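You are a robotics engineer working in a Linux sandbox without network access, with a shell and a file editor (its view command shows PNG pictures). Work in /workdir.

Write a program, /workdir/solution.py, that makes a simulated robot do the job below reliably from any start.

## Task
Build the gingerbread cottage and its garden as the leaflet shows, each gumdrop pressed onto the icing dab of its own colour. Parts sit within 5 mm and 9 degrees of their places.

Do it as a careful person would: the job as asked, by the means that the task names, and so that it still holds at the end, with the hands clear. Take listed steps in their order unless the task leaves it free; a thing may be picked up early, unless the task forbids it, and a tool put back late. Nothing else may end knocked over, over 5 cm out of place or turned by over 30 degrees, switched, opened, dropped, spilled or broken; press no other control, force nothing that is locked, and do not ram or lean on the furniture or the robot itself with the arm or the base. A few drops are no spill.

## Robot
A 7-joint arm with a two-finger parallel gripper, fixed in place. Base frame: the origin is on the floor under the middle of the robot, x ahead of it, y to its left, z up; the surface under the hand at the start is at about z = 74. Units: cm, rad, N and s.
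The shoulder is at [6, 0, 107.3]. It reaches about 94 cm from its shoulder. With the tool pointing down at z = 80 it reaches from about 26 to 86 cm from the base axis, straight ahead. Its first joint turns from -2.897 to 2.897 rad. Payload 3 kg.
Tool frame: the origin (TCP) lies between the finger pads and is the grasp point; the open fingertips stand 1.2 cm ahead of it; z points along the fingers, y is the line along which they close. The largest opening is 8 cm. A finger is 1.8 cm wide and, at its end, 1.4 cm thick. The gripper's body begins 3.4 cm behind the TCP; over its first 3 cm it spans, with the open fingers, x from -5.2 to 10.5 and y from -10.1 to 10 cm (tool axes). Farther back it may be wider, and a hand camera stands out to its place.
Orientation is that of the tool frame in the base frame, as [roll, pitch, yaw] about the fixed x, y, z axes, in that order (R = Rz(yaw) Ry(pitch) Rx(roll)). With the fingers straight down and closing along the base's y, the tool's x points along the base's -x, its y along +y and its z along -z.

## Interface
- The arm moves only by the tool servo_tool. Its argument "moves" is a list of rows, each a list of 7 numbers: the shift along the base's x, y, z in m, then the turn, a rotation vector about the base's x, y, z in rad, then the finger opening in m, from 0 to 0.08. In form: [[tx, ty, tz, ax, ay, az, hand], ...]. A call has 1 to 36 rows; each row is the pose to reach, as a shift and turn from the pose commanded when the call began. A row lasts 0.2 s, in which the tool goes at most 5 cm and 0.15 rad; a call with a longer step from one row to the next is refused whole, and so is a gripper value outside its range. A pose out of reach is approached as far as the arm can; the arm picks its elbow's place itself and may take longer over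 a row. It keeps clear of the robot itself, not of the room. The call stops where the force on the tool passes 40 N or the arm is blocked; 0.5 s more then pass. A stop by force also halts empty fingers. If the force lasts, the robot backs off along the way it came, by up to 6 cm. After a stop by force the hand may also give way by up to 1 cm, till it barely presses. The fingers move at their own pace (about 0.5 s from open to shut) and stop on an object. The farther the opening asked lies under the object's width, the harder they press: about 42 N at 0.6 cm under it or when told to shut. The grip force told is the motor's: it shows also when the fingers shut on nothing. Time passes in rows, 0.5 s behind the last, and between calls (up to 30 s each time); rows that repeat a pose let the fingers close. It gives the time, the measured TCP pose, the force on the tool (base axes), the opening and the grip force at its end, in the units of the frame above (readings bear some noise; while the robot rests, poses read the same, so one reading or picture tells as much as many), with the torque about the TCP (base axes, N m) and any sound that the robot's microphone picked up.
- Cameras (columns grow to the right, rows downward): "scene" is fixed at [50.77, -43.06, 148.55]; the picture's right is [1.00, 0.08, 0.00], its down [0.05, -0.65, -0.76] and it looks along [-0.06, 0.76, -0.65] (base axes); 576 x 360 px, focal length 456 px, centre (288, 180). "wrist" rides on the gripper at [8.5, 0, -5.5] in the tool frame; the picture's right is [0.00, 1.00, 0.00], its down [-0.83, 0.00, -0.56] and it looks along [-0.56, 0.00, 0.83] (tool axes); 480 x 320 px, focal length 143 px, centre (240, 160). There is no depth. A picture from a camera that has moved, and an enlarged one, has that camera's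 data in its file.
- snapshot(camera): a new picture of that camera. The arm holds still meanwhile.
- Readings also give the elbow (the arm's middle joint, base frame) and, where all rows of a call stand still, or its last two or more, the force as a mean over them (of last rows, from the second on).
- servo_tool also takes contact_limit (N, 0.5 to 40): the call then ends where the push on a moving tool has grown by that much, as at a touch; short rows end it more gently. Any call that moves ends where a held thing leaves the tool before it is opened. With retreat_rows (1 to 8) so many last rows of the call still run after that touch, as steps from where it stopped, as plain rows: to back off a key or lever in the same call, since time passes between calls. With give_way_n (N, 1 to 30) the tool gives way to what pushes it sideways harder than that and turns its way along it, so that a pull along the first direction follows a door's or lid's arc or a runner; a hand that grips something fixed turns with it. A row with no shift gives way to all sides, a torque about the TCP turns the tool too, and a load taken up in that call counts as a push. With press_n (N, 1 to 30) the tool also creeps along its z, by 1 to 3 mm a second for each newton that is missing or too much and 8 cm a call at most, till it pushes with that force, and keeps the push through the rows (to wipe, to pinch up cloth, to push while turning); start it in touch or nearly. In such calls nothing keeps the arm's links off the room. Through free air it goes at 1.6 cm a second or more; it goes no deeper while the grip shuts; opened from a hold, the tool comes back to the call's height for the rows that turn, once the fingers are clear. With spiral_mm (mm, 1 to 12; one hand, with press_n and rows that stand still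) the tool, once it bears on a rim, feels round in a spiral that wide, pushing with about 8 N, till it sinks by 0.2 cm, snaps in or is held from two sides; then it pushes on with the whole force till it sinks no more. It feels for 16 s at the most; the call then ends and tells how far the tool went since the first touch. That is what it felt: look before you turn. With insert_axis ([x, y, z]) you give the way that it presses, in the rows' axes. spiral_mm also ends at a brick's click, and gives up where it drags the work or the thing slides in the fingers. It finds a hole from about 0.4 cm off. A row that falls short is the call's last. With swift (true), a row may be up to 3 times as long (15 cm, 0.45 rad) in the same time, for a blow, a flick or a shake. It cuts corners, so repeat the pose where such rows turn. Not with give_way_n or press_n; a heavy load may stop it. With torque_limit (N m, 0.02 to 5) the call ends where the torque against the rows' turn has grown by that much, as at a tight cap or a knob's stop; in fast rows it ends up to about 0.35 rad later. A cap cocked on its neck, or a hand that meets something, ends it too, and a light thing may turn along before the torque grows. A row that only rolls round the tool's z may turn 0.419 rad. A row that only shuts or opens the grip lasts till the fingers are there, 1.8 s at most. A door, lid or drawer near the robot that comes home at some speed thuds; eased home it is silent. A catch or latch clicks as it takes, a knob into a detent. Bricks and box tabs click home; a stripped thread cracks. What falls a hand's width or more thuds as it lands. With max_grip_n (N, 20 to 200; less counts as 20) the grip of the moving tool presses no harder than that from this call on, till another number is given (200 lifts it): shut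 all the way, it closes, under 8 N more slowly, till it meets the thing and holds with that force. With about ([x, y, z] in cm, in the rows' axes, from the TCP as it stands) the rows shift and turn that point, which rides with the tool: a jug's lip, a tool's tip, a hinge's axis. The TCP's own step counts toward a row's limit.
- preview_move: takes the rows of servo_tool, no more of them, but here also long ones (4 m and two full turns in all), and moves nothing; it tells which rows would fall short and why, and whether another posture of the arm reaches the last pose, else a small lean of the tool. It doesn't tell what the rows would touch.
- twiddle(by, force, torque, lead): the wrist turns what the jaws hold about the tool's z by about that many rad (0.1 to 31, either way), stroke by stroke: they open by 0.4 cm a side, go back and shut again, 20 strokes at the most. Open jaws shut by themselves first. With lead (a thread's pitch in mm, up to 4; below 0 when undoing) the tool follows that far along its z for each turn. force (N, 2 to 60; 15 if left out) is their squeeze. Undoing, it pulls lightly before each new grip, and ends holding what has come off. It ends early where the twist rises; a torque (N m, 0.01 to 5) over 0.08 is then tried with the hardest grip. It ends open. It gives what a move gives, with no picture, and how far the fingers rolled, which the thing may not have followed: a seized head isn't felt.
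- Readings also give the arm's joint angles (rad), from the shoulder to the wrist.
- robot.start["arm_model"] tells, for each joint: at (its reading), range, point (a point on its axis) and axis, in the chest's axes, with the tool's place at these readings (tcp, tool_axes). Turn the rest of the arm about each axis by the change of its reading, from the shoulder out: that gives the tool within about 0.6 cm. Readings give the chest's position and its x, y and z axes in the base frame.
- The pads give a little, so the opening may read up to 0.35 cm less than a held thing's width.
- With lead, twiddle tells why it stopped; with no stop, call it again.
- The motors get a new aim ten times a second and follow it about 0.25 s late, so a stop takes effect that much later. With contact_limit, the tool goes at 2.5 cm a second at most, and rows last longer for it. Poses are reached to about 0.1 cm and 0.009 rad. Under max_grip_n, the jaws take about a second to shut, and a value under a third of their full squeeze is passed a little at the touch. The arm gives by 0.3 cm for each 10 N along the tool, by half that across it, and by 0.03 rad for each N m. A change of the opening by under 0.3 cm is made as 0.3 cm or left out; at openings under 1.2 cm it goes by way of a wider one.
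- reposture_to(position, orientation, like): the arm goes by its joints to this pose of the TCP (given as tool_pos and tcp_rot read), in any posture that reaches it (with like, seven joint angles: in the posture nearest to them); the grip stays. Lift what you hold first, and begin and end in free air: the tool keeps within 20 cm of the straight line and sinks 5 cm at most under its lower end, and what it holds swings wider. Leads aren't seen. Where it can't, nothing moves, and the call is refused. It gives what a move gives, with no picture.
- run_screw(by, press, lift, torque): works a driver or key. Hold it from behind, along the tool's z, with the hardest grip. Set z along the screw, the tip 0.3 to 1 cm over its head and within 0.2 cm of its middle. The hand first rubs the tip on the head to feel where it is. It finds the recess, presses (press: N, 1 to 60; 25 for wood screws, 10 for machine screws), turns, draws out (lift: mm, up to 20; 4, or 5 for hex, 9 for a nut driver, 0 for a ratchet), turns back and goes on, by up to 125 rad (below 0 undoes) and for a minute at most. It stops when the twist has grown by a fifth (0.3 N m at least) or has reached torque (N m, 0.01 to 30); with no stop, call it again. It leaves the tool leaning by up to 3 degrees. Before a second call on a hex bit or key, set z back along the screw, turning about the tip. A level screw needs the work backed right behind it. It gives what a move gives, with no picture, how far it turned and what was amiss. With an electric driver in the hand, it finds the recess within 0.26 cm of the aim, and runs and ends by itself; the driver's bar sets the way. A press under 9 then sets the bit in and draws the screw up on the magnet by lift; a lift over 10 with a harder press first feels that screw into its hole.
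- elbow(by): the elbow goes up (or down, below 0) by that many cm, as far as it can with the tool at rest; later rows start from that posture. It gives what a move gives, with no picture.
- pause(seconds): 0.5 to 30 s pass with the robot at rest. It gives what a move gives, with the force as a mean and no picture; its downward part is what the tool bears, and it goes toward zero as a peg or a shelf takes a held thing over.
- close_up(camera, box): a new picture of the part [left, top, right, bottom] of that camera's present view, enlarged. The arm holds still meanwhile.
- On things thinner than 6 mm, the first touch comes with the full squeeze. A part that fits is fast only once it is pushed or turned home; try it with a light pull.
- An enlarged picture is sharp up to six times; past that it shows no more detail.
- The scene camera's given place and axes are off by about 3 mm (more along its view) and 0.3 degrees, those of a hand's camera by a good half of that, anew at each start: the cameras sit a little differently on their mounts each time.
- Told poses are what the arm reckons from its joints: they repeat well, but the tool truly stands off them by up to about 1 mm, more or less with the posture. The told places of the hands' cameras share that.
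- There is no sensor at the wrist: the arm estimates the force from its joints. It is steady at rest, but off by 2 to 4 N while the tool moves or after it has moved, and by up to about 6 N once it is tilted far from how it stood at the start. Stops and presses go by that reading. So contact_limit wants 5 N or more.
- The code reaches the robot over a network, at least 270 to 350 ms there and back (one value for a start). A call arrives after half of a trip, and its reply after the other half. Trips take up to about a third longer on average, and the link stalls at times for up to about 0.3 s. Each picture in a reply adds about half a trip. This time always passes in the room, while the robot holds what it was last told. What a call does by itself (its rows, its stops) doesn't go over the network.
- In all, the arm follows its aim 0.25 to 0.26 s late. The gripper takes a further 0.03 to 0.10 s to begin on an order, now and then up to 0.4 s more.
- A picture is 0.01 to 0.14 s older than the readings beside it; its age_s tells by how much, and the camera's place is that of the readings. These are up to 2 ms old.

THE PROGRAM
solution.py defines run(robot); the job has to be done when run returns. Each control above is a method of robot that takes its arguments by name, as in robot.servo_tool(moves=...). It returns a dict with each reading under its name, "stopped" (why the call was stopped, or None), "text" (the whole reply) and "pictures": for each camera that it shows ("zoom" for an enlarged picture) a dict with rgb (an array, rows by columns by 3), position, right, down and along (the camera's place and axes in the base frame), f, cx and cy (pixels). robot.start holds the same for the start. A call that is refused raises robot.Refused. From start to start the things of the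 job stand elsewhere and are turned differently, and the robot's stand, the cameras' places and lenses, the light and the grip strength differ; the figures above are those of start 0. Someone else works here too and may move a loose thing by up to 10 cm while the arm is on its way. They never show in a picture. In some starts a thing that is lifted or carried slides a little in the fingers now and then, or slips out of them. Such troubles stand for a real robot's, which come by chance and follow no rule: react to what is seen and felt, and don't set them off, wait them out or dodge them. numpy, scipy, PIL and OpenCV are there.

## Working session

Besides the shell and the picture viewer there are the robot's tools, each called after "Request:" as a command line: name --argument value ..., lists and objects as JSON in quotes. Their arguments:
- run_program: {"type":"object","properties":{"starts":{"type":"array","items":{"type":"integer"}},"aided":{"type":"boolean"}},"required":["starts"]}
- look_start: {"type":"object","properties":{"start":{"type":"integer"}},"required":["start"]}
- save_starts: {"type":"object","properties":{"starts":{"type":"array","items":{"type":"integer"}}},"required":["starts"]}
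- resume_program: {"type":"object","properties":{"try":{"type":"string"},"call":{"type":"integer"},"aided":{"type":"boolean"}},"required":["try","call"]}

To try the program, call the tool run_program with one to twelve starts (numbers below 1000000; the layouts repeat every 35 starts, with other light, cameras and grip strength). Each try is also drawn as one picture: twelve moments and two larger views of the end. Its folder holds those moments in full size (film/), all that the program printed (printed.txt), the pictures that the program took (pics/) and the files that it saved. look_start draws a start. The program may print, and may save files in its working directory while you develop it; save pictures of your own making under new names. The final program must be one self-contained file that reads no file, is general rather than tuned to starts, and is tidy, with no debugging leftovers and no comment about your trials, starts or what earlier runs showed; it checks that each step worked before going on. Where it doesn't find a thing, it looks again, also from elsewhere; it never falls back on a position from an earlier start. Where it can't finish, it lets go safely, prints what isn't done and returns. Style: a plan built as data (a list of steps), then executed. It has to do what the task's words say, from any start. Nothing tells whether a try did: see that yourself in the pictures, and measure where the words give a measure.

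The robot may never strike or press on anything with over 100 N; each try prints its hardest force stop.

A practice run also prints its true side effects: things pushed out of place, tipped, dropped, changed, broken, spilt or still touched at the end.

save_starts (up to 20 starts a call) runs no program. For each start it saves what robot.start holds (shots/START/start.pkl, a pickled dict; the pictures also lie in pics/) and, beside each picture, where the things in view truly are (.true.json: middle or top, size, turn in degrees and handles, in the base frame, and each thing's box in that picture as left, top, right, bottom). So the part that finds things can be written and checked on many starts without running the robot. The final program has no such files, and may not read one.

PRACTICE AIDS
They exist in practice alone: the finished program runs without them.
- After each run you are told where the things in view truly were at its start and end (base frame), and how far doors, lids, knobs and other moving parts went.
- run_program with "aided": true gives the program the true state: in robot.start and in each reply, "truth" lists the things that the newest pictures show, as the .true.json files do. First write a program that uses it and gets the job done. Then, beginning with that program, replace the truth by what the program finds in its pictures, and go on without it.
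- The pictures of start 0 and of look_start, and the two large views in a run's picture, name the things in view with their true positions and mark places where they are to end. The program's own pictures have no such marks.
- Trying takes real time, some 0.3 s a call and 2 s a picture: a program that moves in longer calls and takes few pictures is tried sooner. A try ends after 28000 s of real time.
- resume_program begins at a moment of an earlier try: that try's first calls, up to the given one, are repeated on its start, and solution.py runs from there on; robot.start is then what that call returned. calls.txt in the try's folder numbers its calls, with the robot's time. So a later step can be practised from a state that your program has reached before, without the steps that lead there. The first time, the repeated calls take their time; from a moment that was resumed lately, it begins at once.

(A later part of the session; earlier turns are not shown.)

```bash
cd /workdir && cat src/f_build.py
```

```text
# ------------------------------------------------------------------ building

NUDGES = (0, 0, 0.05, -0.05, 0.1, -0.1)
GIVE = 0.03  # cm for each N on the tool


def distance(shape, A, B):
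    """How far the shape's farthest-moved point lies apart between two poses."""
    return np.linalg.norm(apply(A, shape.cloud) - apply(B, shape.cloud), axis=1).max()


def stance(thing):
    """The thing's pose once the fingers have closed on it, which stands a leaning biscuit up."""
    T = thing.T
    return T @ rot(x=-np.arctan2(T[2, 1], T[2, 2])) if thing.on_edge else T


def ways_round(thing):
    turns = GRIPS[thing.name].turns
    return [rot(z=2 * np.pi * k / turns) for k in range(turns)]


def awkwardness(tools, boxes, cloud):
    """What speaks against coming down to these poses of the hand: its lean and all that is near it."""
    tools = [shift(z=7) @ tools[0], shift(z=3) @ tools[0], *tools]
    room = np.min([clearance(T, boxes, cloud) for T in tools], 0)
    fingers, body = room[:8].min(), room[8:].min()
    return lean(tools[-1]) ** 2 + 3 * max(0, 0.5 - fingers) ** 2 + 2 * max(0, 1 - body) ** 2 + 3 * (body < 0.22) + 20 * (body < 0.1)


class Builder(Scene):
    """Carries out the steps of the plan."""

    def __init__(self, robot):
        super().__init__(robot)
        self.dragged = np.eye(4)
        self.gripped = None
        self.misses = 0

    def note(self, *a):
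        pass

    def around(self, thing, T):
        """The points of all other things near the pose T."""
        cloud = self.obstacles(thing)
        return cloud[np.linalg.norm((cloud - T[:3, 3])[:, :2], axis=1) < 24]

    def strain(self, *tools):
        """Nothing if the arm reaches these poses, and some way above them, with ease; infinite if it doesn't at all."""
        for cost, margin, rise in ((0, 0.12, 9), (2, 0.04, 3)):
            if all(self.arm.solve(T, margin) is not None for tool in tools for T in (tool, shift(z=rise) @ tool)):
                return cost
        return np.inf

    def choose(self, thing, step, failed):
        """The hold, and the ways round of the part and of its place, that suit both taking and placing it best, if any do."""
        grip = GRIPS[thing.name]
        boxes, body = hand_boxes(grip.opening), np.c_[thing.shape.low, thing.shape.high].reshape(1, 6)
        starts = [stance(thing) @ turn for turn in ways_round(thing)]
        goals = [self.board.T @ step.goal @ turn for turn in ways_round(thing)]
        ways = [step.way(thing.shape, goal) for goal in goals]
        at_start, at_goal = self.around(thing, starts[0]), self.around(thing, goals[0])
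        built = [other for other in self.others(thing) if other.carrier is self.board]
        crowding = [20 * max(0, 0.4 - min([clearance(way.entry, body, other.cloud)[0] for other in built], default=1))
                    for way in ways]
        prisms = [prism for other in built for prism in other.shape.placed(other.T)]

        def taking(k, G):
            tool = starts[k] @ G
            return awkwardness([tool], boxes, at_start) + sum(abs(tool[:3, 1] @ T[:3, 1]) > 0.9 for T in failed), [tool]

        def placing(k, G):
            entry, corner = ways[k].entry, ways[k].corner
            tools = [T @ G for T in (entry, *ways[k].descent[:2], ways[k].descent[-1])]
            cost = awkwardness(tools, boxes, at_goal) + crowding[k]
            if corner is not None:
                eye, corner = (entry @ G @ MOUNT)[:3, 3], apply(entry, [corner * 1.05])
                cost += 0.6 * any(prism.hides(eye, corner)[0] for prism in prisms + thing.shape.placed(entry))
                cost += 0.3 * (1 - unit(eye - corner[0])[2])
            return cost, tools

        def cheapest(rate, G, limit):
            found = (np.inf, 0)
            for (cost, tools), k in sorted(((rate(k, G), k) for k in range(grip.turns)), key=lambda option: option[0][0]):
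                if cost < min(limit, found[0]):
                    found = min(found, (cost + self.strain(*tools), k))
            return found

        best = (12.0, None, 0, 0)
        for cost, G in sorted(grip.holds, key=lambda hold: hold[0] + lean(hold[1]) ** 2):
            if cost + lean(G) ** 2 < best[0]:
                take, start = cheapest(taking, G, best[0] - cost)
                place, goal = cheapest(placing, G, best[0] - cost - take) if take < np.inf else (np.inf, 0)
                if cost + take + place < best[0]:
                    best = (cost + take + place, G, start, goal)
        cost, G, start, goal = best
        if G is None:
            return None
        self.note("choose", thing.name, cost, G[:3, 3], G[2, 0], G[0, 0])
        return G, ways_round(thing)[start], step.goal @ ways_round(thing)[goal]

    def better_places(self, rack):
        """Free places close to the rack's own, those first where its biscuits are easiest to get at."""
        arm, parts = self.arm, [thing for thing in self.others() if thing.carrier is rack]
        view, rest = self.camera.shoot(box_round(rack.T[:3, 3], 17)), self.obstacles(rack, *parts)
        tall, low = cKDTree(rest[rest[:, 2] > TABLE + 6, :2]), cKDTree(rest[rest[:, 2] < TABLE + 3, :2])
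        ground = rack.T[:3, 3] + np.mgrid[-19:19:0.5, -19:19:0.5, 0:1].reshape(3, -1).T
        ground = ground[view.shows(ground, self.blockers(rack) + rack.shape.placed(rack.T))]
        ground = ground[likeness(view.sample(view.project(ground)[None])[0], "table") < 0.1]

        def covered(T):
            return (np.abs(apply(inv(T), ground)[:, :2]) < rack.shape.high[:2] + 0.5).all(1)

        def free(T):
            return (covered(T) & ~covered(rack.T)).sum() < 6 and low.query(apply(T, rack.shape.cloud)[:, :2])[0].min() > 0.9

        def bother(T):
            places = apply(T, [part.local[:3, 3] for part in parts])
            return sum(max(0, arm.radius(place) - 76) ** 2 + max(0, 13 - tall.query(place[:2])[0]) ** 2 for place in places)

        places = [shift(far * np.cos(way), far * np.sin(way)) @ rack.T @ inv(self.dragged) @ rot(z=turn)
                  for far in (2.5, 4.2) for way in np.arange(16) * np.pi / 8 for turn in (0, 0.2, -0.2, 0.4, -0.4)]
        return sorted((T for T in places if all(map(free, arm.line(rack.T, T, 2.0, 0.3)))), key=bother)

    def within_reach(self, thing, step, T):
        """Whether the part could be taken and placed if its rack stood at T."""
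        rack, now = thing.carrier, thing.carrier.T
        rack.T = T
        choice = self.choose(thing, step, [])
        rack.T = now
        return choice is not None

    def make_room(self, thing, step):
        """Drags the part's rack by one of its ends, never far from where it first stood, till the hand gets at the part."""
        arm, rack = self.arm, thing.carrier
        boxes, cloud = hand_boxes(8.0), self.obstacles(rack)
        rest = self.obstacles(rack, *(other for other in self.things if other.carrier is rack))
        grips = [shift(0, y, 2.2) @ hand_down(heading, tilt)
                 for y in (7.2, 4.5, -4.5, -7.2) for heading in (np.pi / 2, -np.pi / 2) for tilt in LEANS]
        grips = sorted(((awkwardness([rack.T @ G], boxes, cloud), G) for G in grips), key=lambda grip: grip[0])
        for T in self.better_places(rack)[:30]:
            G = next((G for cost, G in grips
                      if cost + awkwardness([T @ G], boxes, rest) < 3 and not self.strain(rack.T @ G, T @ G)), None)
            if G is not None and self.within_reach(thing, step, T):
                arm.jaws(8.0)
                self.travel(shift(z=4) @ rack.T @ G)
                self.refit(rack, [self.camera.shoot(rack.cloud)], 0.5)
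                self.note("drag", (inv(rack.T) @ T)[:3, 3], rotvec(inv(rack.T) @ T), G[:3, 3], lean(G))
                if not arm.move(shift(z=2) @ rack.T @ G, rack.T @ G, step=0.6, contact_limit=8):
                    arm.jaws(7.2)
                    arm.move(T @ G, step=0.4, contact_limit=12)
                    self.dragged = self.dragged @ inv(rack.T) @ arm.aim @ inv(G)
                    rack.T = arm.aim @ inv(G)
                    arm.jaws(8.0)
                arm.move(shift(z=4) @ arm.aim, step=1.2)
                return

    def size_up(self, thing, G, overview=None):
        """Brings the open fingers above the part and measures it from there."""
        if thing.on_edge:
            self.arm.jaws(0.0)
        self.arm.jaws(GRIPS[thing.name].opening)
        self.travel(shift(z=3.5) @ stance(thing) @ G)
        view = self.camera.shoot(thing.cloud)
        if not (self.refit(thing, [view], 0.7, IN_RACK, 0.6) if thing.on_edge
                else self.refit(thing, [view], 0.6) and self.refit(thing, [overview, view], 0.4)):
            raise Trouble(f"the {thing.name} has been moved")

    def close_on(self, thing, G):
        """Lowers the fingers round the part and grips it."""
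        arm, grip, tool = self.arm, GRIPS[thing.name], stance(thing) @ G
        mouth = shift(*(thing.T @ G - tool)[:3, 3]) @ tool
        arm.move(shift(z=3) @ mouth, shift(z=2) @ mouth, step=1.5)
        if arm.move(mouth, tool, step=0.6, contact_limit=8):
            raise Trouble(f"the fingers met something beside the {thing.name}")
        self.held, self.hold, self.gripped = thing, inv(G), inv(G)
        arm.jaws(grip.squeeze)
        self.note("gripped", arm.gap, arm.reply["finger_force"])
        if "crash" in arm.heard or not self.has_hold() or abs(arm.gap - grip.width) > 0.05 + 0.05 * grip.width:
            self.let_go()
            raise Trouble(f"the fingers missed the {thing.name}")
        if thing.on_edge:
            off = inv(stance(thing)) @ self.camera.shoot(thing.cloud).tool @ inv(G)
            self.note("off", off[:3, 3], rotvec(off))
            self.hold = self.gripped = inv(pose(off[:3, 3] * [1, 0, 1], rotvec(off) * [0, 1, 0]) @ G)

    def take(self, thing, step, failed):
        """Finds the part, grips and lifts it. Returns its place on the board, the way round that suits the grip."""
        overview = self.locate(thing.carrier or thing)
        if thing.carrier and failed:
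            overview = self.examine(thing)
        choice = self.choose(thing, step, failed)
        if choice is None:
            if thing.carrier and thing.carrier.name == "small rack":
                self.make_room(thing, step)
            raise Trouble(f"the {thing.name} can't be reached")
        G, turn, goal = choice
        thing.T = thing.T @ turn
        self.size_up(thing, G, overview)
        failed.append(stance(thing) @ G)
        self.close_on(thing, G)
        self.arm.move(shift(z=0.5) @ self.arm.aim, shift(z=3.5) @ self.arm.aim, step=1.0)
        self.check_grip()
        return goal

    def straighten(self, thing):
        """Grips and frees a biscuit on the board if a miss has left it leaning."""
        place, choice = thing.local, self.choose(thing, thing.step, [])
        if choice is not None:
            G, turn, _ = choice
            thing.local = place @ turn
            try:
                self.size_up(thing, G)
                self.note("straighten", thing.T[2, 1])
                if abs(thing.T[2, 1]) > 0.025:
                    thing.local = place @ turn @ rot(x=thing.T[2, 1])
                    self.close_on(thing, G)
                    self.let_go()
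            finally:
                thing.local = place

    def has_hold(self):
        return self.arm.grip_force > 0.6

    def check_grip(self):
        if not self.has_hold():
            raise Trouble(f"the {self.held.name} has slipped out of the fingers")

    def let_go(self):
        self.arm.jaws(GRIPS[self.held.name].opening)
        self.held = None
        self.arm.move(shift(z=0.6) @ self.arm.aim, shift(z=4) @ self.arm.aim, step=1.2)

    def sites(self, goal, way):
        """The edges that the held biscuit has to meet: those of its slot, or of each biscuit that it locks into."""
        place, built = cKDTree(apply(goal, self.held.shape.cloud)), [other for other in self.others() if other.carrier is self.board]
        for thing in built if way.corner is None else [self.board]:
            T, colours = inv(self.board.T) @ thing.T, thing.shape.colours
            rows = thing.shape.marks @ T[:3, :3].T
            rows[:, 0] += T[:3, 3]
            near = (place.query(rows[:, 0])[0] < 1.9) & (colours != "foil")
            if near.any():
                yield Shape(self.board.shape.prisms[:1], [(colour, rows[near & (colours == colour)]) for colour in set(colours[near])])

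    def sight(self, goal, way, afresh=False):
        """Measures the board and the part in the fingers together. Returns whether the board is where it was thought to be.

        A biscuit has to meet narrow openings, so for it the edges round those have the last word.
        """
        self.check_grip()
        thing, board, seen = self.held, self.board, True
        cloud, centre = apply(self.arm.aim @ self.hold, thing.shape.cloud), (board.T @ goal)[:3, 3]
        views = [self.camera.shoot(np.r_[cloud, box_round(centre, 9 if afresh or not thing.on_edge else 3)])]
        if way.corner is not None and not afresh:
            views.append(self.camera.shoot(box_round(apply(board.T @ goal, way.corner + UP), 2)))
        if afresh or not thing.on_edge:
            seen = self.refit(board, views, 0.7 if afresh else 0.25, [0.3, 0.3, 0.03, 0.001, 0.001, 0.008])
        if seen and thing.on_edge:
            at = shift(*goal[:3, 3])
            fits = [adjust(views, site, lambda x, _: board.T @ at @ pose(x[:3], x[3] * UP) @ inv(at),
                           [0.1, 0.1, 0.02, 0.002], 0.35, self.blockers(board), blur=0.1) for site in self.sites(goal, way)]
            self.note("site", *(value for pair in fits for value in pair))
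            numbers = np.mean([numbers for numbers, share in fits if share > 0.5] or np.zeros((1, 4)), 0)
            board.T = board.T @ at @ pose(numbers[:3], numbers[3] * UP) @ inv(at)
        blockers, slid = self.blockers(thing), 0.0
        if way.corner is None:
            slid = slide(views[0], thing.shape, self.gripped, blockers)
            slack = [0.08, 0.02, 0.08, 0.004, 0.006 if thing.on_edge else 0.03, 0.004, 0.01]
        else:
            slack = [0.02, 0.02, 0.02, 0.004, 0.006, 0.004, 0.05 + 0.3 * np.sin(lean(self.arm.aim))]

        def hold(x):
            return pose(x[:3], x[3:6]) @ shift(z=slid) @ self.gripped @ shift(x[6])

        numbers, share = adjust(views, thing.shape, lambda x, view: view.tool @ hold(x), slack, 0.35, blockers)
        self.hold = hold(numbers)
        self.note("slid" if slid else "sight", seen, slid, share, numbers[:3], numbers[3:])
        return seen

    def reach_for(self, T):
        """The tool's pose that brings the held part to the pose T on the board."""
        return self.board.T @ T @ inv(self.hold)

    def hover(self, goal, way):
        """Carries the part to above its place, higher than all that is built, and makes sure of the board."""
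        tallest = max(other.cloud[:, 2].max() for other in self.others() if self.board in (other, other.carrier))
        rise = max(3, tallest + 1.5 - apply(self.board.T @ way.entry, self.held.shape.cloud)[:, 2].min())
        for _ in range(2):
            self.travel(self.reach_for(shift(z=rise) @ way.entry))
            if self.sight(goal, way, afresh=True):
                return
            self.locate(self.board)

    def peek(self, goal, way):
        """If the cottage hides the slot from the camera, draws the hand back for a look at it."""
        middle, entry = apply(self.board.T @ goal, [1.1 * UP]), self.reach_for(shift(z=way.depth + 0.5) @ goal)
        away = unit((entry - entry @ MOUNT)[:3, 3] * (1 - UP))
        prisms = [prism for other in self.others() if other.carrier is self.board for prism in other.shape.placed(other.T)]
        for back in (0, 7, 9):
            tool = shift(*back * away + 1.5 * UP) @ entry
            if not any(prism.hides((tool @ MOUNT)[:3, 3], middle)[0] for prism in prisms):
                if back and not self.strain(tool):
                    self.travel(tool)
                    self.sight(goal, way)
                return

    def line_up(self, goal, way):
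        """Brings the held part to the start of its way in."""
        for _ in range(3):
            tool = self.reach_for(way.entry)
            self.arm.move(shift(z=0.6) @ tool, step=1.5)
            self.arm.move(tool, step=0.3)
            self.sight(goal, way)
            T = inv(self.board.T) @ self.arm.aim @ self.hold
            self.note("entry", (inv(way.entry) @ T)[:3, 3], distance(self.held.shape, T, way.entry))
            if distance(self.held.shape, T, way.entry) < 0.2:
                return

    def sink(self, depth):
        """Takes note that the part hangs lower in the fingers by depth."""
        tool = self.arm.aim
        self.hold = self.gripped = inv(tool) @ shift(z=-depth) @ tool @ self.gripped

    def gauge(self, goal, way):
        """Stands the held biscuit on the icing beside its slot, which either shows or undoes a slide in the fingers."""
        arm, cloud = self.arm, self.around(self.held, self.board.T @ goal)
        self.hold = self.gripped
        tool = max((self.reach_for(goal @ shift(0, side, way.depth)) for side in (1.1, -1.1)),
                   key=lambda T: clearance(T, hand_boxes(arm.gap), cloud).min())
        arm.move(shift(z=2.2) @ tool, step=1.5)
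        arm.move(shift(z=1.1) @ tool, step=0.4)
        stop = arm.move(tool, tool, step=0.2, contact_limit=8)
        self.note("gauge", stop and "STOP", arm.tool[2, 3] - tool[2, 3], arm.force)
        self.sink(max(0, arm.tool[2, 3] - tool[2, 3] - 0.04))
        arm.move(shift(z=0.5) @ arm.aim, step=0.25)
        self.sight(goal, way)

    def seat(self, goal, way):
        """Lowers the held part into its place; a hand that ends too high has met something on the way."""
        arm = self.arm
        free, start, tools = arm.force[2], arm.aim, [self.reach_for(T) for T in (way.entry, *way.descent) for _ in range(2)]
        pace = dict(step=0.4) if way.corner is None else dict(step=0.14, swing=0.02)
        for poses in (tools, tools[-2:]):
            stop = arm.move(*poses, contact_limit=9, **pace)
            self.check_grip()
            short = arm.tool[2, 3] - tools[-1][2, 3] + GIVE * max(0, arm.force[2] - free)
            self.note("stage", stop and "STOP", short, arm.force[2] - free, (inv(tools[-1]) @ arm.tool)[:3, 3])
            if not (stop and way.play < short < 0.35):
                break
        if short > way.play:
            self.misses += 1
            self.sink(min(0, arm.tool[2, 3] - self.reach_for(shift(z=way.depth) @ goal)[2, 3]))
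            arm.move(shift(z=max(0, start[2, 3] - arm.aim[2, 3])) @ arm.aim, step=0.6)
            raise Trouble(f"the {self.held.name} doesn't go into its place")

    def inspect(self, thing, goal):
        """Makes sure that the part that has been let go sits in its place."""
        thing.carrier, thing.local = self.board, goal
        self.examine(thing)
        error = inv(goal) @ thing.local
        off, turned = np.linalg.norm(apply(error, thing.shape.middle) - thing.shape.middle), np.linalg.norm(rotvec(error))
        self.note("inspect", off, turned)
        if off > 0.38 or turned > 0.12:
            raise Trouble(f"the {thing.name} doesn't sit in its place")

    def press(self, thing):
        """Pushes on the gumdrop's top with the shut fingers, a little harder each time, until it snaps fast."""
        arm, top = self.arm, shift(*apply(thing.T, thing.shape.high[2] * UP))
        boxes, cloud, heading = hand_boxes(0.0), self.around(thing, top), arm.stance(arm.aim)[2]
        options = [(0.02 * abs(turn), top @ hand_down(heading + turn, tilt) @ shift(-0.58 * np.sign(tilt), 0, -1.2))
                   for turn in np.arange(-12, 12) * np.pi / 12 for tilt in LEANS]
        options.sort(key=lambda option: option[0] + awkwardness([shift(z=-0.2) @ option[1]], boxes, cloud))
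        tool = next((T for _, T in options if not self.strain(T)), None)
        if tool is None:
            raise Trouble(f"the {thing.name} can't be reached")
        arm.jaws(0.0)
        self.travel(shift(z=1.5) @ tool)
        arm.move(shift(z=0.3) @ tool, step=0.6)
        for depth in np.arange(0.3, 2.0, 0.15):
            stop = arm.move(shift(z=-depth) @ tool, shift(z=-depth) @ tool, step=0.15)
            self.note("press", lean(tool), depth, arm.force, arm.tool[2, 3] - tool[2, 3])
            if stop or "snap" in arm.heard or arm.force[2] > 28 or arm.tool[2, 3] < tool[2, 3] - 0.7:
                break
        arm.move(shift(z=0.5) @ tool, shift(z=4) @ tool, step=1.2)
        if "snap" not in arm.heard:
            raise Trouble(f"the {thing.name} doesn't snap on")

    def put_back(self):
        """Brings the held part down to where it came from; its rack may have been moved meanwhile."""
        arm, thing = self.arm, self.held
        if thing.carrier:
            self.locate(thing.carrier)
        self.travel(shift(z=3) @ stance(thing) @ inv(self.hold))
        view = self.camera.shoot(thing.carrier.cloud if thing.carrier else thing.cloud)
        if thing.carrier:
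            self.refit(thing.carrier, [view], 0.4, [0.1, 0.1, 0.02, 0.001, 0.001, 0.003])
        tool = stance(thing) @ inv(self.hold)
        arm.move(shift(z=1.6) @ tool, step=0.5)
        arm.move(shift(z=0.15) @ tool, step=0.3, contact_limit=8)

    def recover(self):
        """Frees the hand after trouble."""
        arm, thing = self.arm, self.held
        arm.move(shift(z=2) @ arm.aim, step=1.0)
        if thing and self.has_hold():
            self.put_back()
        if thing:
            if not thing.carrier:
                thing.T = shift(*(arm.aim[:3, 3] - thing.T[:3, 3])[:2]) @ thing.T
            self.let_go()

    def withdraw(self):
        """Lifts the hand well clear of everything."""
        arm = self.arm
        try:
            if self.held:
                self.recover()
            self.travel(shift(*arm.polar(arm.azimuth(arm.aim[:3, 3]), 50, TABLE + 34)) @ hand_down(arm.stance(arm.aim)[2]))
        except (Trouble, arm.robot.Refused) as trouble:
            print(f"The hand couldn't withdraw: {trouble}.")

    def do(self, step):
        """Carries out one step, starting it afresh after trouble."""
        thing = next(thing for thing in self.things if thing.name == step.part and thing.step is None)
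        failed, self.misses, self.arm.heard = [], 0, ""
        for attempts_left in range(5, -1, -1):
            try:
                for other in self.things:
                    if self.misses and other.name == step.onto:
                        self.straighten(other)
                goal = self.take(thing, step, failed)
                way = step.way(thing.shape, goal @ shift(y=NUDGES[self.misses]))
                self.hover(goal, way)
                if way.corner is not None:
                    self.peek(goal, way)
                    self.gauge(goal, way)
                self.line_up(goal, way)
                self.seat(goal, way)
                self.let_go()
                self.inspect(thing, goal)
                if way.press and "snap" not in self.arm.heard:
                    self.press(thing)
                if "crash" in self.arm.heard:
                    raise Trouble("something broke")
                thing.step, thing.local = step, goal
                return
            except Trouble as trouble:
                self.note("trouble", trouble)
                self.recover()
                if "crash" in self.arm.heard:
                    raise Trouble("something broke") from trouble
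                if not attempts_left:
                    raise


def run(robot):
    builder, to_do = Builder(robot), list(PLAN)
    try:
        builder.survey()
        while to_do:
            builder.do(to_do[0])
            to_do.pop(0)
    except (Trouble, robot.Refused) as trouble:
        print(f"Stopped because {trouble}. Not done: {', '.join(step.part for step in to_do)}.")
    builder.withdraw()
```

```bash
cd /workdir && cat src/c_view.py
```

```text
# ------------------------------------------------------------------ pictures

# log(red / green), log(blue / green), their spread, least and most brightness, all against the board's white
COLOURS = {
    "table": (0.07, -0.34, 0.06, 0.3, 2), "tray": (-0.42, 0.24, 0.2, 0.2, 2), "white": (0, 0, 0.06, 0.55, 2),
    "paper": (0.02, -0.09, 0.06, 0.45, 2), "dark": (-0.09, 0.05, 0.14, 0, 0.38), "biscuit": (0.48, -0.47, 0.11, 0.12, 2),
    "pink": (0.45, 0.19, 0.11, 0.3, 2), "wafer": (0.24, -0.5, 0.06, 0.3, 2), "fir": (-0.5, -0.48, 0.15, 0.08, 2),
    "red": (1.1, 0.0, 0.25, 0.2, 2), "yellow": (0.18, -1.25, 0.25, 0.3, 2), "green": (-0.75, -0.64, 0.2, 0.2, 2),
    "purple": (0.53, 0.68, 0.2, 0.15, 2), "foil": (0, 0.04, 0.06, 0.3, 2),
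}
MOUNT = shift(8.5, 0, -5.56) @ rot(y=-0.597) @ rot(z=np.pi / 2)


def strangeness(rgb, colour):
    """How many spreads the white-balanced pixels lie from the colour."""
    red, blue, spread, least, most = COLOURS[colour]
    logs = np.log(rgb + 0.01)
    bright = rgb.max(-1)
    hue = np.hypot(logs[..., 0] - logs[..., 1] - red, (logs[..., 2] - logs[..., 1] - blue) / 1.3) / spread
    return np.hypot(hue, np.maximum(np.maximum(least - bright, bright - most), 0) / 0.06)


def likeness(rgb, colour):
    return 1 / (1 + (strangeness(rgb, colour) / 1.7) ** 4)


class View:
    """One picture of the wrist camera, white-balanced, with the camera's corrected pose."""

    def __init__(self, picture, white, amend, gap):
        self.told = shift(*picture["position"])
        axes = np.array([picture[key] for key in ("right", "down", "along")]).T
        self.told[:3, :3] = Rotation.from_matrix(axes).as_matrix()
        self.f, self.centre = picture["f"], np.array([picture["cx"], picture["cy"]]) - 0.5
        self.rgb = (np.asarray(picture["rgb"]) / white).astype(np.float32)
        self.T = self.told @ amend
        self.tool = self.told @ inv(MOUNT)
        boxes = hand_boxes(gap)[:9] + [-0.15, 0.15, -0.05, 0.05, -0.1, 0.15]
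        self.hand = [block("white", *box).placed(self.tool) for box in boxes]

    @property
    def eye(self):
        return self.T[:3, 3]

    def project(self, points):
        local = apply(inv(self.T), points)
        return self.centre + self.f * local[..., :2] / np.maximum(local[..., 2:], 0.05)

    def sample(self, pixels):
        pixels = pixels.astype(np.float32)
        return cv2.remap(self.rgb, pixels[..., 0], pixels[..., 1], cv2.INTER_LINEAR, borderValue=(1, 0, 1))

    def shows(self, points, blockers=(), border=5):
        pixels = self.project(points)
        seen = ((pixels > border) & (pixels < np.array(self.rgb.shape[1::-1]) - border)).all(1)
        for prism in [*blockers, *self.hand]:
            seen[seen] = ~prism.hides(self.eye, points[seen])
        return seen

    def top_view(self, centre, half, scale):
        """The level plane through centre as this picture shows it: rows along y, columns along x."""
        steps = (np.arange(2 * half + 1) - half) / scale
        return self.sample(self.project(centre + np.dstack([*np.meshgrid(steps, steps), np.zeros((len(steps),) * 2)])))


def stencil(prisms, eye, centre, half, scale):
    """Which prism, counted from 1, the top view round centre would show at each pixel."""
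    labels = np.zeros((2 * half + 1,) * 2, np.uint8)
    floor = prisms[0].rings[..., 2].max()
    for label, prism in enumerate(prisms, 1):
        rings = prism.rings.copy()
        if label > 1:
            rings[..., 2] = np.maximum(rings[..., 2], floor)
        flat = eye + (rings - eye) * ((centre[2] - eye[2]) / np.minimum(rings[..., 2:] - eye[2], -1))
        low, high = np.round(((flat - centre)[..., :2] * scale + half) * 16).astype(np.int32)
        for polygon in (low, high, *np.stack([low, high, np.roll(high, -1, 0), np.roll(low, -1, 0)], 1)):
            cv2.fillPoly(labels, [polygon], label, shift=4)
    return labels


def match(view, prisms, near, radius, yaws, scale, taken):
    """The best score, and its pose, of the prisms' coloured silhouette over places round near and the yaws."""
    corners = np.concatenate([prism.rings.reshape(-1, 3) for prism in prisms])
    centre = near + UP * prisms[0].rings[..., 2].max()
    slant = np.linalg.norm((view.eye - near)[:2]) / (view.eye[2] - near[2])
    size = 1.25 * np.linalg.norm(corners[:, :2], axis=1).max() + np.ptp(corners[:, 2]) * min(slant, 1.5) + 1.5
    half, span = int(size * scale), int(np.ceil(radius * scale))
    top = view.top_view(centre, half + span, scale)
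    colours = np.array([""] + [prism.colour for prism in prisms])
    maps = {colour: likeness(top, colour) for colour in set(colours[1:])}
    ground = np.maximum(likeness(top, "table"), likeness(top, "tray")) - maps[colours[1]]
    steps = (np.arange(2 * span + 1) - span) / scale
    places = near[:2] + np.dstack(np.meshgrid(steps, steps))
    barred = np.zeros(places.shape[:2], bool)
    for T, extent in taken:
        barred |= (np.abs((places - T[:2, 3]) @ rot(z=yaw_of(T))[:2, :2]) < extent).all(2)
    best = (-1.0, shift(*near))
    for yaw in yaws:
        labels = stencil([prism.placed(shift(*near) @ rot(z=yaw)) for prism in prisms], view.eye, centre, half, scale)
        away = cv2.distanceTransform((labels == 0).astype(np.uint8), cv2.DIST_L2, 3)
        ring = ((away > 0) & (away <= max(0.7 * scale, 2))).astype(np.float32)
        masks = {colour: (colours[labels] == colour).astype(np.float32) for colour in maps}
        weights = {colour: mask.sum() ** 0.3 for colour, mask in masks.items() if mask.any()}
        body = sum(cv2.matchTemplate(maps[colour], masks[colour] * (weight / masks[colour].sum()), cv2.TM_CCORR)
                   for colour, weight in weights.items()) / sum(weights.values())
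        scores = body * (1 + cv2.matchTemplate(ground, ring / ring.sum(), cv2.TM_CCORR)) / 2
        scores[barred] = -1
        where = np.unravel_index(scores.argmax(), scores.shape)
        if scores[where] > best[0]:
            best = (float(scores[where]), shift(*places[where], near[2]) @ rot(z=yaw))
    return best


def search(view, prisms, near, radius, yaws, scale, taken=()):
    """Looks for a thing that stands within radius of near, but not in the `taken` rectangles (pose, half size)."""
    score, T = match(view, prisms, near, radius, yaws, scale, taken)
    if np.linalg.norm(T[:3, 3] - near) > 3:
        score, T = match(view, prisms, T[:3, 3], 4, yaws, scale, taken)
    fine = yaw_of(T) + np.arange(-3, 4) * 0.035 if len(yaws) > 1 else yaws
    return match(view, prisms, T[:3, 3], 1.2, fine, 2 * scale, taken)


def trace(view, shape, T, reach, blockers):
    """For the marks in view: their points, their normals in the picture and up to three edges found along those."""
    points, along, first, second = (shape.marks @ T[:3, :3].T).transpose(1, 0, 2)
    points = points + T[:3, 3]
    sight = unit(view.eye - points)
    facing = np.sort([(first * sight).sum(1), (second * sight).sum(1)], 0)
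    outline = facing[0] <= 0
    crease = (facing[0] > 0.2) & ((first * second).sum(1) < 0.6)
    keep = (facing[1] > 0) & (outline | crease) & (np.abs((along * sight).sum(1)) < 0.995)
    outward = unit(first + second)
    keep[keep] = view.shows((points + 0.1 * outward + 0.05 * sight)[keep], [*shape.placed(T), *blockers])
    for prism in blockers:
        alike = keep & outline & (shape.colours == prism.colour)
        if alike.any():
            keep[alike] = ~prism.hides(view.eye, (points + 0.06 * outward - 25 * sight)[alike])
    if not keep.any():
        return None
    points, along, outward, outline, colours = (a[keep] for a in (points, along, outward, outline, shape.colours))
    pixels = view.project(points)
    tangent = unit(view.project(points + 0.01 * along) - pixels)
    normal = tangent[:, ::-1] * [1, -1]
    normal *= np.sign(((view.project(points + 0.01 * outward) - pixels) * normal).sum(1))[:, None]
    zoom = view.f / apply(inv(view.T), points)[:, 2]
    limit = np.clip(reach * zoom, 2.0, 45)
    steps = np.arange(-np.ceil(limit.max()) - 4, np.ceil(limit.max()) + 4.1, 0.5)
    lines = pixels[:, None] + steps[:, None] * normal[:, None]
    profile = sum(view.sample(lines + side * tangent[:, None]) for side in (-1.2, 0, 1.2)) / 3
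    smooth = ndimage.gaussian_filter1d(profile, 1.5, axis=1)
    slope = np.linalg.norm(ndimage.gaussian_filter1d(profile, 1.8, axis=1, order=1), axis=2)
    strange = np.zeros_like(slope)
    for colour in set(colours):
        strange[colours == colour] = strangeness(smooth[colours == colour], colour)
    light = smooth.mean(2)
    inside, outside = np.roll(strange, 5, 1), np.roll(strange, -5, 1)
    drop = np.where((colours == "white")[:, None], (np.roll(light, 4, 1) - np.roll(light, -4, 1)) * 25, outside - inside)
    suits = np.where(outline[:, None], np.clip(drop / 2, 0, 1), 0.5 * (outside < 2.2)) * (inside < 2.6)
    peak = (slope > np.roll(slope, 1, 1)) & (slope >= np.roll(slope, -1, 1)) & (np.abs(steps) <= limit[:, None])
    merit = peak * suits * np.clip(slope / 0.03 - 0.2, 0, 1) ** 0.5 * (1 + np.minimum(slope, 0.1) * 5) / 1.5
    rows, picks = np.arange(len(points))[:, None], np.clip(np.argsort(-merit, 1)[:, :3], 1, len(steps) - 2)
    a, b, c = (slope[rows, picks + k] for k in (-1, 0, 1))
    offsets = steps[picks] + 0.5 * np.clip(0.5 * (a - c) / (a - 2 * b + c - 1e-9), -1, 1)
    return dict(points=shape.marks[keep, 0], normal=normal, zoom=zoom, noise=np.hypot(0.35, 0.015 * zoom), outline=outline,
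                merit=merit[rows, picks], found=(pixels * normal).sum(1)[:, None] + offsets)


def misfit(view, sighting, T, tolerance, swell=0.0):
    """Each mark's distance from the likeliest edge, in units of its noise, and the weight that it earns."""
    noise = sighting["noise"][:, None]
    expected = (view.project(apply(T, sighting["points"])) * sighting["normal"]).sum(1)[:, None]
    gaps = expected + swell * noise * sighting["outline"][:, None] - sighting["found"]
    weights = sighting["merit"] / (1 + (gaps / np.hypot(1.5 * noise, tolerance * sighting["zoom"][:, None])) ** 2) ** 2
    rows, picks = np.arange(len(gaps)), weights.argmax(1)
    return (gaps / noise)[rows, picks], weights[rows, picks]


def adjust(views, shape, place, slack, reach, blockers=(), blur=1.0):
    """Fits numbers, expected within slack of zero, so that the shape's edges meet those in the pictures.

    place(numbers, view) gives the shape's pose for a view. Blur may swell the outline a little in each picture.
    Returns the numbers and the share of the outline that was found.
    """
    count = len(slack)
    slack = np.r_[slack, np.full(len(views), blur)]
    numbers = np.zeros(len(slack))
    for scope in (reach, reach / 2, min(reach / 4, 0.1)):
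        sightings = [(k, view, trace(view, shape, place(numbers[:count], view), scope, blockers))
                     for k, view in enumerate(views, count)]
        sightings = [entry for entry in sightings if entry[2]]
        for tolerance in scope * np.array([0.8, 0.5, 0.3, 0.15, 0.1]):
            normal, pull = np.eye(len(slack)), -numbers / slack
            for k, view, sighting in sightings:
                gaps, weights = misfit(view, sighting, place(numbers[:count], view), tolerance, numbers[k])
                tries = numbers[:count] + 1e-3 * np.r_[np.zeros((1, count)), np.diag(slack[:count])]
                pixels = np.array([view.project(apply(place(row, view), sighting["points"])) for row in tries])
                slopes = np.zeros((len(gaps), len(slack)))
                slopes[:, :count] = (((pixels[1:] - pixels[0]) * sighting["normal"]).sum(2) * 1e3 / sighting["noise"]).T
                slopes[:, k] = sighting["outline"] * blur
                weights = weights * min(1, 40 / len(gaps)) / (1 + (tolerance / 0.06) ** 2)
                normal += slopes.T @ (slopes * weights[:, None])
                pull -= slopes.T @ (gaps * weights)
            numbers = numbers + slack * np.linalg.solve(normal, pull)
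    hits = []
    for k, view, sighting in sightings:
        gaps, weights = misfit(view, sighting, place(numbers[:count], view), 0.03, numbers[k])
        hits += list(((np.abs(gaps) < 3.5) & (weights > 0.01))[sighting["outline"]])
    return numbers[:count], sum(hits) / max(len(hits), 12)


def fit(views, shape, T, slack, reach, blockers=()):
    """The shape's pose near T; slack is how far it may be shifted along and turned about its own axes."""
    numbers, share = adjust(views, shape, lambda x, view: T @ pose(x[:3], x[3:]), slack, reach, blockers)
    return T @ pose(numbers[:3], numbers[3:]), share


def slide(view, shape, hold, blockers):
    """How far a held part has slid out along the fingers, going by the ends of its outline."""
    slides = np.arange(-0.1, 1.0, 0.025)
    sighting = trace(view, shape, view.tool @ shift(z=0.35) @ hold, 0.7, blockers)
    if sighting is None:
        return 0.0
    expected = np.array([(view.project(apply(view.tool @ shift(z=z) @ hold, sighting["points"])) * sighting["normal"]).sum(1)
                         for z in slides])
    rate = np.abs(expected[-1] - expected[0]) / np.ptp(slides) + 1e-6
    gaps = (expected[..., None] - sighting["found"]) / rate[:, None]
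    votes = (sighting["merit"] / (1 + (gaps / 0.08) ** 2) ** 2).max(2)
    scores = votes[:, sighting["outline"] & (rate > 0.3 * sighting["zoom"])].sum(1)
    return slides[scores.argmax()] if scores.max() > scores[np.abs(slides) < 0.13].max() + 0.9 else 0.0


class Camera:
    """The wrist camera. Every picture also tells the arm where its commanded pose really lies."""

    def __init__(self, arm):
        self.arm = arm
        self.white = np.array([200.0, 200.0, 195.0])
        self.amend = np.eye(4)
        self.lens = View(arm.robot.start["pictures"]["wrist"], self.white, self.amend, arm.gap)

    def shoot(self, points):
        """A picture that is enlarged to just hold the points."""
        size = np.array(self.lens.rgb.shape[1::-1], float)
        self.lens.T = self.arm.aim @ MOUNT
        pixels = np.clip(self.lens.project(points), 0, size)
        half = size * np.clip(1.12 * (np.ptp(pixels, axis=0) / size).max(), 1 / 6, 1) / 2
        middle = np.clip((pixels.min(0) + pixels.max(0)) / 2, half, size - half)
        reply = self.arm.robot.close_up(camera="wrist", box=[float(v) for v in (*middle - half, *middle + half)])
        view = View(reply["pictures"]["zoom"], self.white, self.amend, self.arm.gap)
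        self.arm.rebase(view.tool)
        return view

    def balance(self, view, whites):
        """Takes these colours of the picture as white, in it and from now on."""
        tint = np.median(whites, 0)
        view.rgb /= tint
        self.white = self.white * tint

    def calibrate(self):
        """Finds how the camera sits on its mount from where it sees the finger pads."""
        gap = self.arm.jaws(3.0)
        view = self.shoot(apply(self.arm.aim, 1.2 * pads(gap).cloud))
        view.hand = view.hand[2:]
        numbers, share = adjust([view], pads(gap), lambda x, _: view.told @ inv(pose(x[:3], x[3:])) @ inv(MOUNT),
                                [0.15] * 3 + [0.002] * 3, 0.4)
        if share > 0.5:
            self.amend = pose(numbers[:3], numbers[3:])
        return share > 0.5
```

```bash
cd /workdir && cat src/d_scene.py; cat dev/main.py
```

```text
# ------------------------------------------------------------------ what is where

FULL_TURN = np.arange(45) * 2 * np.pi / 45
# how a thing is searched for: its yaws, pixels per cm, and the slack of its fit (shifts and turns, in its own axes)
SEARCH = {
    "board": (FULL_TURN, 1.6, [0.5, 0.5, 0.02, 0.001, 0.001, 0.04]),
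    "rack": (FULL_TURN, 2.0, [0.5, 0.5, 0.02, 0.001, 0.001, 0.04]),
    "roof": (FULL_TURN[:23], 3.0, [0.5, 0.5, 0.2, 0.02, 0.02, 0.05]),
    "wafer": (FULL_TURN[:23], 3.5, [0.5, 0.5, 0.3, 0.001, 0.03, 0.05]),
    "gumdrop": ([0.0], 5.0, [0.5, 0.5, 0.3, 0.001, 0.001, 0.001]),
}
LEVELS = {"board": TABLE + 2, "rack": TABLE}
IN_RACK = [0.4, 0.2, 0.03, 0.03, 0.004, 0.02]


class Thing:
    """A thing with its pose, which rides with its carrier: the rack that it stands in, or the board."""

    def __init__(self, name, carrier=None, local=None):
        self.name, self.kind, self.shape = name, name.split()[-1], SHAPES[name]
        self.carrier, self.local = carrier, local
        self.on_edge = any(name == part for content in RACKS.values() for part, _ in content)
        self.step = None  # the one that has placed it

    @property
    def T(self):
        if self.carrier is None:
            return self.local
        return None if self.carrier.T is None else self.carrier.T @ self.local

    @T.setter
    def T(self, T):
        self.local = T if self.carrier is None else inv(self.carrier.T) @ T

    @property
    def cloud(self):
        return apply(self.T, self.shape.cloud)


def box_round(point, half, height=0.0):
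    return point + np.array(list(itertools.product((-half, half), (-half, half), (-height, height))))


def clearance(tool, boxes, cloud):
    """How far each of the boxes, given in the tool's frame, is from the cloud and the table."""
    local = apply(inv(tool), cloud)
    local = local[((local > boxes[:, 0::2].min(0) - 3) & (local < boxes[:, 1::2].max(0) + 3)).all(1), None]
    beyond = np.maximum(boxes[:, 0::2] - local, local - boxes[:, 1::2])
    distance = np.linalg.norm(np.maximum(beyond, 0), axis=2) + np.minimum(beyond.max(2), 0)
    lowest = np.minimum(boxes[:, 0::2] * tool[2, :3], boxes[:, 1::2] * tool[2, :3]).sum(1) + tool[2, 3]
    return np.minimum(distance.min(0, initial=3.0), lowest - TABLE)


class Scene:
    """Knows the things on the table, finds them and moves the hand about between them."""

    def __init__(self, robot):
        self.arm = Arm(robot)
        self.camera = Camera(self.arm)
        self.board, self.leaflet = Thing("board"), Thing("leaflet")
        self.things = [self.board, self.leaflet]
        for name, content in RACKS.items():
            rack = Thing(name)
            self.things += [rack] + [Thing(part, rack, shift(0, y, 0.8)) for part, y in content]
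        self.things += [Thing(name) for name in ("roof", "roof", "wafer", *(colour + " gumdrop" for colour in DABS))]
        self.held, self.hold = None, np.eye(4)

    def others(self, *without):
        return [thing for thing in self.things if thing.T is not None and thing is not self.held and thing not in without]

    def obstacles(self, *without):
        return np.concatenate([np.zeros((0, 3))] + [thing.cloud for thing in self.others(*without)])

    def blockers(self, thing):
        """The prisms that may hide a part of the thing from the camera."""
        near = self.arm.aim[:3, 3] if thing is self.held else thing.T[:3, 3]
        prisms = [prism for other in self.others(thing) if np.linalg.norm((other.T[:3, 3] - near)[:2]) < 28
                  for prism in other.shape.placed(other.T) if prism.high - prism.low > 0.02]
        if self.held not in (None, thing):
            prisms += self.held.shape.placed(self.arm.aim @ self.hold)
        return prisms

    def boxes(self):
        """The hand with what it holds."""
        boxes = hand_boxes(self.arm.gap)
        if self.held:
            cloud = apply(self.hold, self.held.shape.cloud)
            boxes = np.r_[boxes, [np.c_[cloud.min(0), cloud.max(0)].ravel()]]
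        return boxes

    def route(self, goal):
        """Poses up, across and down to the goal, high enough to pass over everything and within reach."""
        arm, cloud, boxes, routes = self.arm, self.obstacles(), self.boxes(), []
        joints = arm.solve(goal)
        for rise, inward in itertools.product(np.arange(0, 41, 2), (0, 4, 9)):
            height = min(arm.aim[2, 3], goal[2, 3]) + rise
            start, end = (shift(z=max(0, height - T[2, 3])) @ T for T in (arm.aim, goal))
            way = arm.arc(start, end, joints, inward)
            if rise == 40 or all(clearance(T, boxes, cloud).min() > 2.5 for T in [start, way[-1], *way]):
                routes.append(arm.line(arm.aim, start, 2.5) + [start] + way + arm.line(end, goal, 2.5))
                if all(arm.solve(T) is not None for T in way[1:-1:2]):
                    return routes[-1]
                if len(routes) == 6:
                    break
        return routes[0]

    def untwist(self):
        """Goes by the joints to a plain posture higher up, if one of the ways there keeps clear of everything."""
        arm, cloud, boxes, options = self.arm, self.obstacles(), self.boxes(), []
        upright = shift(*arm.aim[:3, 3]) @ hand_down(arm.stance(arm.aim)[2])
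        for height, T in itertools.product((25, 32, 39), (arm.aim, upright)):
            T = shift(z=max(0, TABLE + height - T[2, 3])) @ T
            joints = arm.solve(T)
            if joints is not None and abs(joints[2]) < 0.4 and abs(joints[4]) < 1.0:
                way = [arm.forward(arm.joints + share * (joints - arm.joints))[0] for share in np.linspace(0, 1, 25)]
                options.append((min(clearance(tool, boxes, cloud).min() for tool in way), T, joints))
        room, T, joints = max(options, key=lambda option: option[0], default=(0, None, None))
        self.note("untwist", room, arm.joints, joints)
        if room > 1.5:
            with contextlib.suppress(arm.robot.Refused):
                arm.reposture(T, joints)

    def travel(self, goal):
        arm, stop = self.arm, None
        for _ in range(3):
            if stop or (arm.twisted() and not self.held):
                arm.move(shift(z=np.clip(TABLE + 20 - arm.aim[2, 3], 0, 6)) @ arm.aim, step=2.0)
                self.untwist()
            stop = arm.follow(self.route(goal))
            if stop != "fell short":
                break
            self.note("short", arm.joints, (arm.tool - goal)[:3, 3])
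        if stop:
            raise Trouble(f"the arm was stopped on its way ({stop})")

    def viewpoints(self, point, height, slant=0.0, facing=None):
        """Poses from which the camera looks at the point, the handiest first, each from another side."""
        arm, cloud, boxes, found = self.arm, self.obstacles(), self.boxes(), []
        headings = arm.azimuth(point) + np.arange(4) * np.pi / 2 if facing is None else facing
        for heading in headings:
            for tilt, more, extra in ((-0.3, 0, 0), (-0.3, 0, 6), (0, 0.3, 0), (0.2, 0.5, 0), (-0.6, -0.3, 0), (0, 0.4, 8)):
                eye = point + (height + extra) * (UP - np.tan(slant + more) * rot(z=heading)[:3, 0])
                T = shift(*eye) @ hand_down(heading, tilt + 0.7 * slant) @ shift(*-MOUNT[:3, 3])
                q = arm.solve(T)
                if slant + more < 1 and q is not None and q[3] > 1.0 and clearance(T, boxes, cloud).min() > 2.5:
                    found.append((abs(q[6] - arm.joints[6]) + 5 * abs(more) + 0.1 * extra, T))
                    break
        return [T for _, T in sorted(found, key=lambda pair: pair[0])]

    def spot(self, thing, view, near, radius):
        """Searches the picture for the thing, with all that it carries. Returns a score and the pose."""
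        yaws, scale, _ = SEARCH[thing.kind]
        prisms = thing.shape.prisms + [prism for other in self.things if other.carrier is thing and other is not self.held
                                       for prism in other.shape.placed(other.local)]
        taken = [(other.T, other.shape.high[:2] + min(thing.shape.high[:2]) / 2) for other in self.others(thing)
                 if other.kind in ("board", "rack") or other.name == thing.name]
        return search(view, prisms, np.r_[near[:2], LEVELS.get(thing.kind, TABLE)], radius, yaws, scale, taken)

    def refit(self, thing, views, reach, slack=None, enough=0.5):
        """Fits the thing's pose to the pictures. Returns whether it is there."""
        slack = SEARCH[thing.kind][2] if slack is None else slack
        T = shift(*thing.T[:2, 3], LEVELS[thing.kind]) @ rot(z=yaw_of(thing.T)) if thing.kind in LEVELS else thing.T
        T, share = fit(views, thing.shape, T, slack, reach, self.blockers(thing))
        self.note("refit", thing.name, share, (inv(thing.T) @ T)[:3, 3], rotvec(inv(thing.T) @ T))
        if share > enough:
            thing.T = T
        return share > enough

    def turn_right_way(self, rack, view):
        """A rack looks the same either way round, so the outlines of the biscuits in it decide."""
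        def agreement(T):
            rack.T = T
            return sum(fit([view], part.shape, part.T, IN_RACK, 0.5, self.blockers(part))[1]
                       for part in self.others() if part.carrier is rack)

        rack.T = max((rack.T, rack.T @ rot(z=np.pi)), key=agreement)

    def sweep(self, azimuth, offsets):
        """Pictures from high up, at these angles round the shoulder."""
        for offset in offsets:
            point = self.arm.polar(azimuth + offset, 60, TABLE)
            self.travel(shift(*point + 42 * UP) @ hand_down(azimuth + offset + np.pi / 2, -0.3) @ shift(*-MOUNT[:3, 3]))
            yield self.camera.shoot(apply(shift(*point) @ rot(z=azimuth + offset), box_round(0, 1) * [32, 20, 0]))

    def survey(self):
        """Finds the board, where the fixed camera points or else anywhere in reach, and then all the rest."""
        arm, fixed = self.arm, self.arm.robot.start["pictures"]["scene"]
        focus = np.array(fixed["position"]) + np.array(fixed["along"]) * (TABLE - fixed["position"][2]) / fixed["along"][2]
        arm.move(shift(z=max(0, TABLE + 32 - arm.aim[2, 3])) @ arm.aim)
        for view in self.sweep(arm.azimuth(focus), (0, -0.4, 0.4, 0.8, -0.8, -1.2)):
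            palest = view.rgb.min(2)
            self.camera.balance(view, view.rgb[palest >= np.percentile(palest, 97)])
            score, T = self.spot(self.board, view, view.eye, 26)
            if score > 0.33:
                self.board.T = T
                if self.refit(self.board, [view], 1.0):
                    break
        else:
            raise Trouble("the cake board isn't in sight")
        icing = apply(self.board.T, np.mgrid[-13:13.1, -10:10.1, 0:1].reshape(3, -1).T)
        self.camera.balance(view, view.sample(view.project(icing)[None])[0])
        calibrated, views = self.camera.calibrate(), []
        for view in self.sweep(arm.azimuth(self.board.T[:3, 3]), (-0.7, -0.35, 0, 0.35, 0.7)):
            views.append(view)
            calibrated = calibrated or self.camera.calibrate()
        self.find_leaflet()
        for thing in self.things[2:]:
            if thing.carrier is None:
                score, T = max((self.spot(thing, view, view.eye, 32) for view in views), key=lambda pair: pair[0])
                thing.T = T if score > 0.4 else None
                self.note("survey", thing.name, score, T[:3, 3])

    def find_leaflet(self):
        """The leaflet stands behind the board and is only in the way; its foot tells where."""
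        arm, middle = self.arm, self.board.T[:3, 3]
        azimuth = arm.azimuth(middle)
        near = arm.polar(azimuth, arm.radius(middle) + 24, TABLE)
        self.travel(shift(*arm.polar(azimuth, arm.radius(middle) - 5, TABLE + 36)) @ hand_down(azimuth, -0.1))
        view = self.camera.shoot(box_round(near, 34))
        foot = Prism("paper", rectangle(-21, 21, 0, 4), -0.3, 0, self.leaflet.shape.prisms[0].frame)
        score, T = search(view, [foot], near, 12, azimuth - np.pi / 2 + np.arange(-5, 6) * 0.14, 1.5)
        self.note("leaflet", score, T[:3, 3], self.camera.white, self.camera.amend[:3, 3])
        if score > 0.25:
            self.leaflet.T = T
            self.refit(self.leaflet, [view], 2.0, [2, 2, 0.05, 0.003, 0.003, 0.1])

    def locate(self, thing):
        """Finds a thing on the table afresh: where it last was, from two sides, then all over. Returns the picture."""
        for wide in (False, True):
            if wide:
                views = self.sweep(self.arm.azimuth(self.board.T[:3, 3]), (0.9, 0.55, 0.2, -0.15, -0.5, -0.85))
                score, T = max((self.spot(thing, view, view.eye, 34) for view in views), key=lambda pair: pair[0])
                thing.T = T if score > 0.3 else None
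            if thing.T is None:
                continue
            near, size = thing.T[:3, 3], max(thing.shape.high[:2])
            for viewpoint in self.viewpoints(near, 22 + size)[:2]:
                self.travel(viewpoint)
                view = self.camera.shoot(box_round(near, 8 + size / 2))
                score, T = self.spot(thing, view, near, 12)
                self.note("spot", thing.name, score, T[:3, 3] - near)
                if score > 0.4:
                    thing.T = T
                    if self.refit(thing, [view], 0.7):
                        if thing.kind == "rack":
                            self.turn_right_way(thing, view)
                        return view
        raise Trouble(f"the {thing.name} isn't in sight")

    def examine(self, thing):
        """Measures a part that should stand in its rack or on the board, a biscuit by its face. Returns the picture."""
        middle, expected, blockers = apply(thing.T, thing.shape.middle), thing.T, self.blockers(thing)
        marks = apply(expected, thing.shape.marks[:, 0] + 0.1 * unit(thing.shape.marks[:, 2:].sum(1)))

        def hidden(T):
            return np.any([prism.hides((T @ MOUNT)[:3, 3], marks) for prism in blockers], 0).mean().round(1)

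        if thing.on_edge:
            viewpoints = self.viewpoints(middle, 19, 0.65, yaw_of(expected) + np.pi / 2 + np.array([0, np.pi, 0.5, np.pi - 0.5]))
            slack, starts = [0.5, 0.1, 0.4, 0.04, 0.08, 0.03], [shift(), shift(z=1), shift(1.3), shift(-1.3)]
            starts += [shift(-2 * tilt, 0, 0.5) @ rot(y=tilt) for tilt in (0.2, -0.2, 0.4, -0.4)]
        else:
            viewpoints = self.viewpoints(middle, 19, 0.65) if thing.kind == "gumdrop" else self.viewpoints(middle, 22)
            slack, starts = [0.6, 0.6, 0.15, 0.03, 0.05, 0.08], [shift(), shift(1.2), shift(-1.2), shift(y=1.2), shift(y=-1.2)]
        for viewpoint in sorted(viewpoints, key=hidden)[:2]:
            self.travel(viewpoint)
            view = self.camera.shoot(np.r_[thing.cloud, box_round(middle, 5, 3)])
            self.refit(thing.carrier, [view], 0.4, [0.1, 0.1, 0.02, 0.001, 0.001, 0.003])
            blockers, best = self.blockers(thing), (None, 0.6)
            for start in starts:
                best = max(best, fit([view], thing.shape, thing.T @ start, slack, 0.9, blockers), key=lambda pair: pair[1])
                if best[1] > 0.8:
                    break
            if best[0] is not None:
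                self.note("examine", best[1], (inv(thing.T) @ best[0])[:3, 3], rotvec(inv(thing.T) @ best[0]))
                thing.T = best[0]
                return view
        raise Trouble(f"the {thing.name} isn't where it should be")

# ---- dev hook
import pickle, traceback, copy, time as _time
_LOG=open('log.txt','w')
def _f(x):
    if isinstance(x,(np.ndarray,np.floating,float)): return str(np.round(x,3).tolist()).replace(', ',' ')
    return str(x)
class Spy:
    def __init__(s,r): s._r=r; s.start=r.start; s.Refused=r.Refused; s.n=0; s.now=r.start.get('truth',[]); s.rec=[('start',{},s.slim(r.start))]
    def slim(s,rep):
        rep=dict(rep); rep['pictures']={k:{a:b for a,b in p.items() if a!='rgb'} for k,p in rep.get('pictures',{}).items()}; return rep
    def __getattr__(s,k):
        f=getattr(s._r,k)
        def g(**kw):
            rep=f(**kw); s.n+=1; s.rec.append((k,kw,s.slim(rep)))
            if rep.get('truth'): s.now=rep['truth']
            for l in rep['text'].split('\n'):
                if 'heard' in l: log('SOUND',l[-100:])
            if rep.get('stopped'): log('STOP',str(rep['stopped'])[:100],rep['contact_force'])
            return rep
        return g
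SPY=None
def log(*a): _LOG.write(f'{SPY.n if SPY else 0} '+' '.join(_f(x) for x in a)+'\n'); _LOG.flush()
Builder.note=lambda self,*a: log(*a)
Scene.note=lambda self,*a: log(*a)
_do=Builder.do
def _do2(self,step):
    log('=== STEP',step.part,'clock',self.arm.reply['clock'])
    SPY.states[SPY.n]=(PLAN_INDEX(step),[(t.name,None if t.carrier is None else self.things.index(t.carrier),t.local) for t in self.things],self.camera.white,self.camera.amend,self.arm.aim,self.arm.opening)
    return _do(self,step)
PLAN_INDEX=lambda step:[k for k,s in enumerate(PLAN) if s is step][0]
Builder.do=_do2
_run=run
def run(robot):
    global SPY
    SPY=Spy(robot); SPY.states={}
    try: _run(SPY)
    except Exception: log('EXC',traceback.format_exc()[-900:])
    finally:
        log('END clock',SPY.rec[-1][2].get('clock')); pickle.dump((SPY.rec,SPY.states),open('rec.pkl','wb')); pickle.dump(SPY.shots,open('shots.pkl','wb'))
_init=Builder.__init__
def _init2(self,robot):
    _init(self,robot); SPY.b=self; SPY.shots={}
Builder.__init__=_init2
_shoot=Camera.shoot
def _shoot2(self,points):
    v=_shoot(self,points); b=SPY.b
    SPY.shots[SPY.n]=([(t.name,None if t.carrier is None else b.things.index(t.carrier),t.local) for t in b.things],None if b.held is None else b.things.index(b.held),b.hold,self.white,self.amend,b.arm.aim,b.arm.gap)
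    return v
Camera.shoot=_shoot2
```

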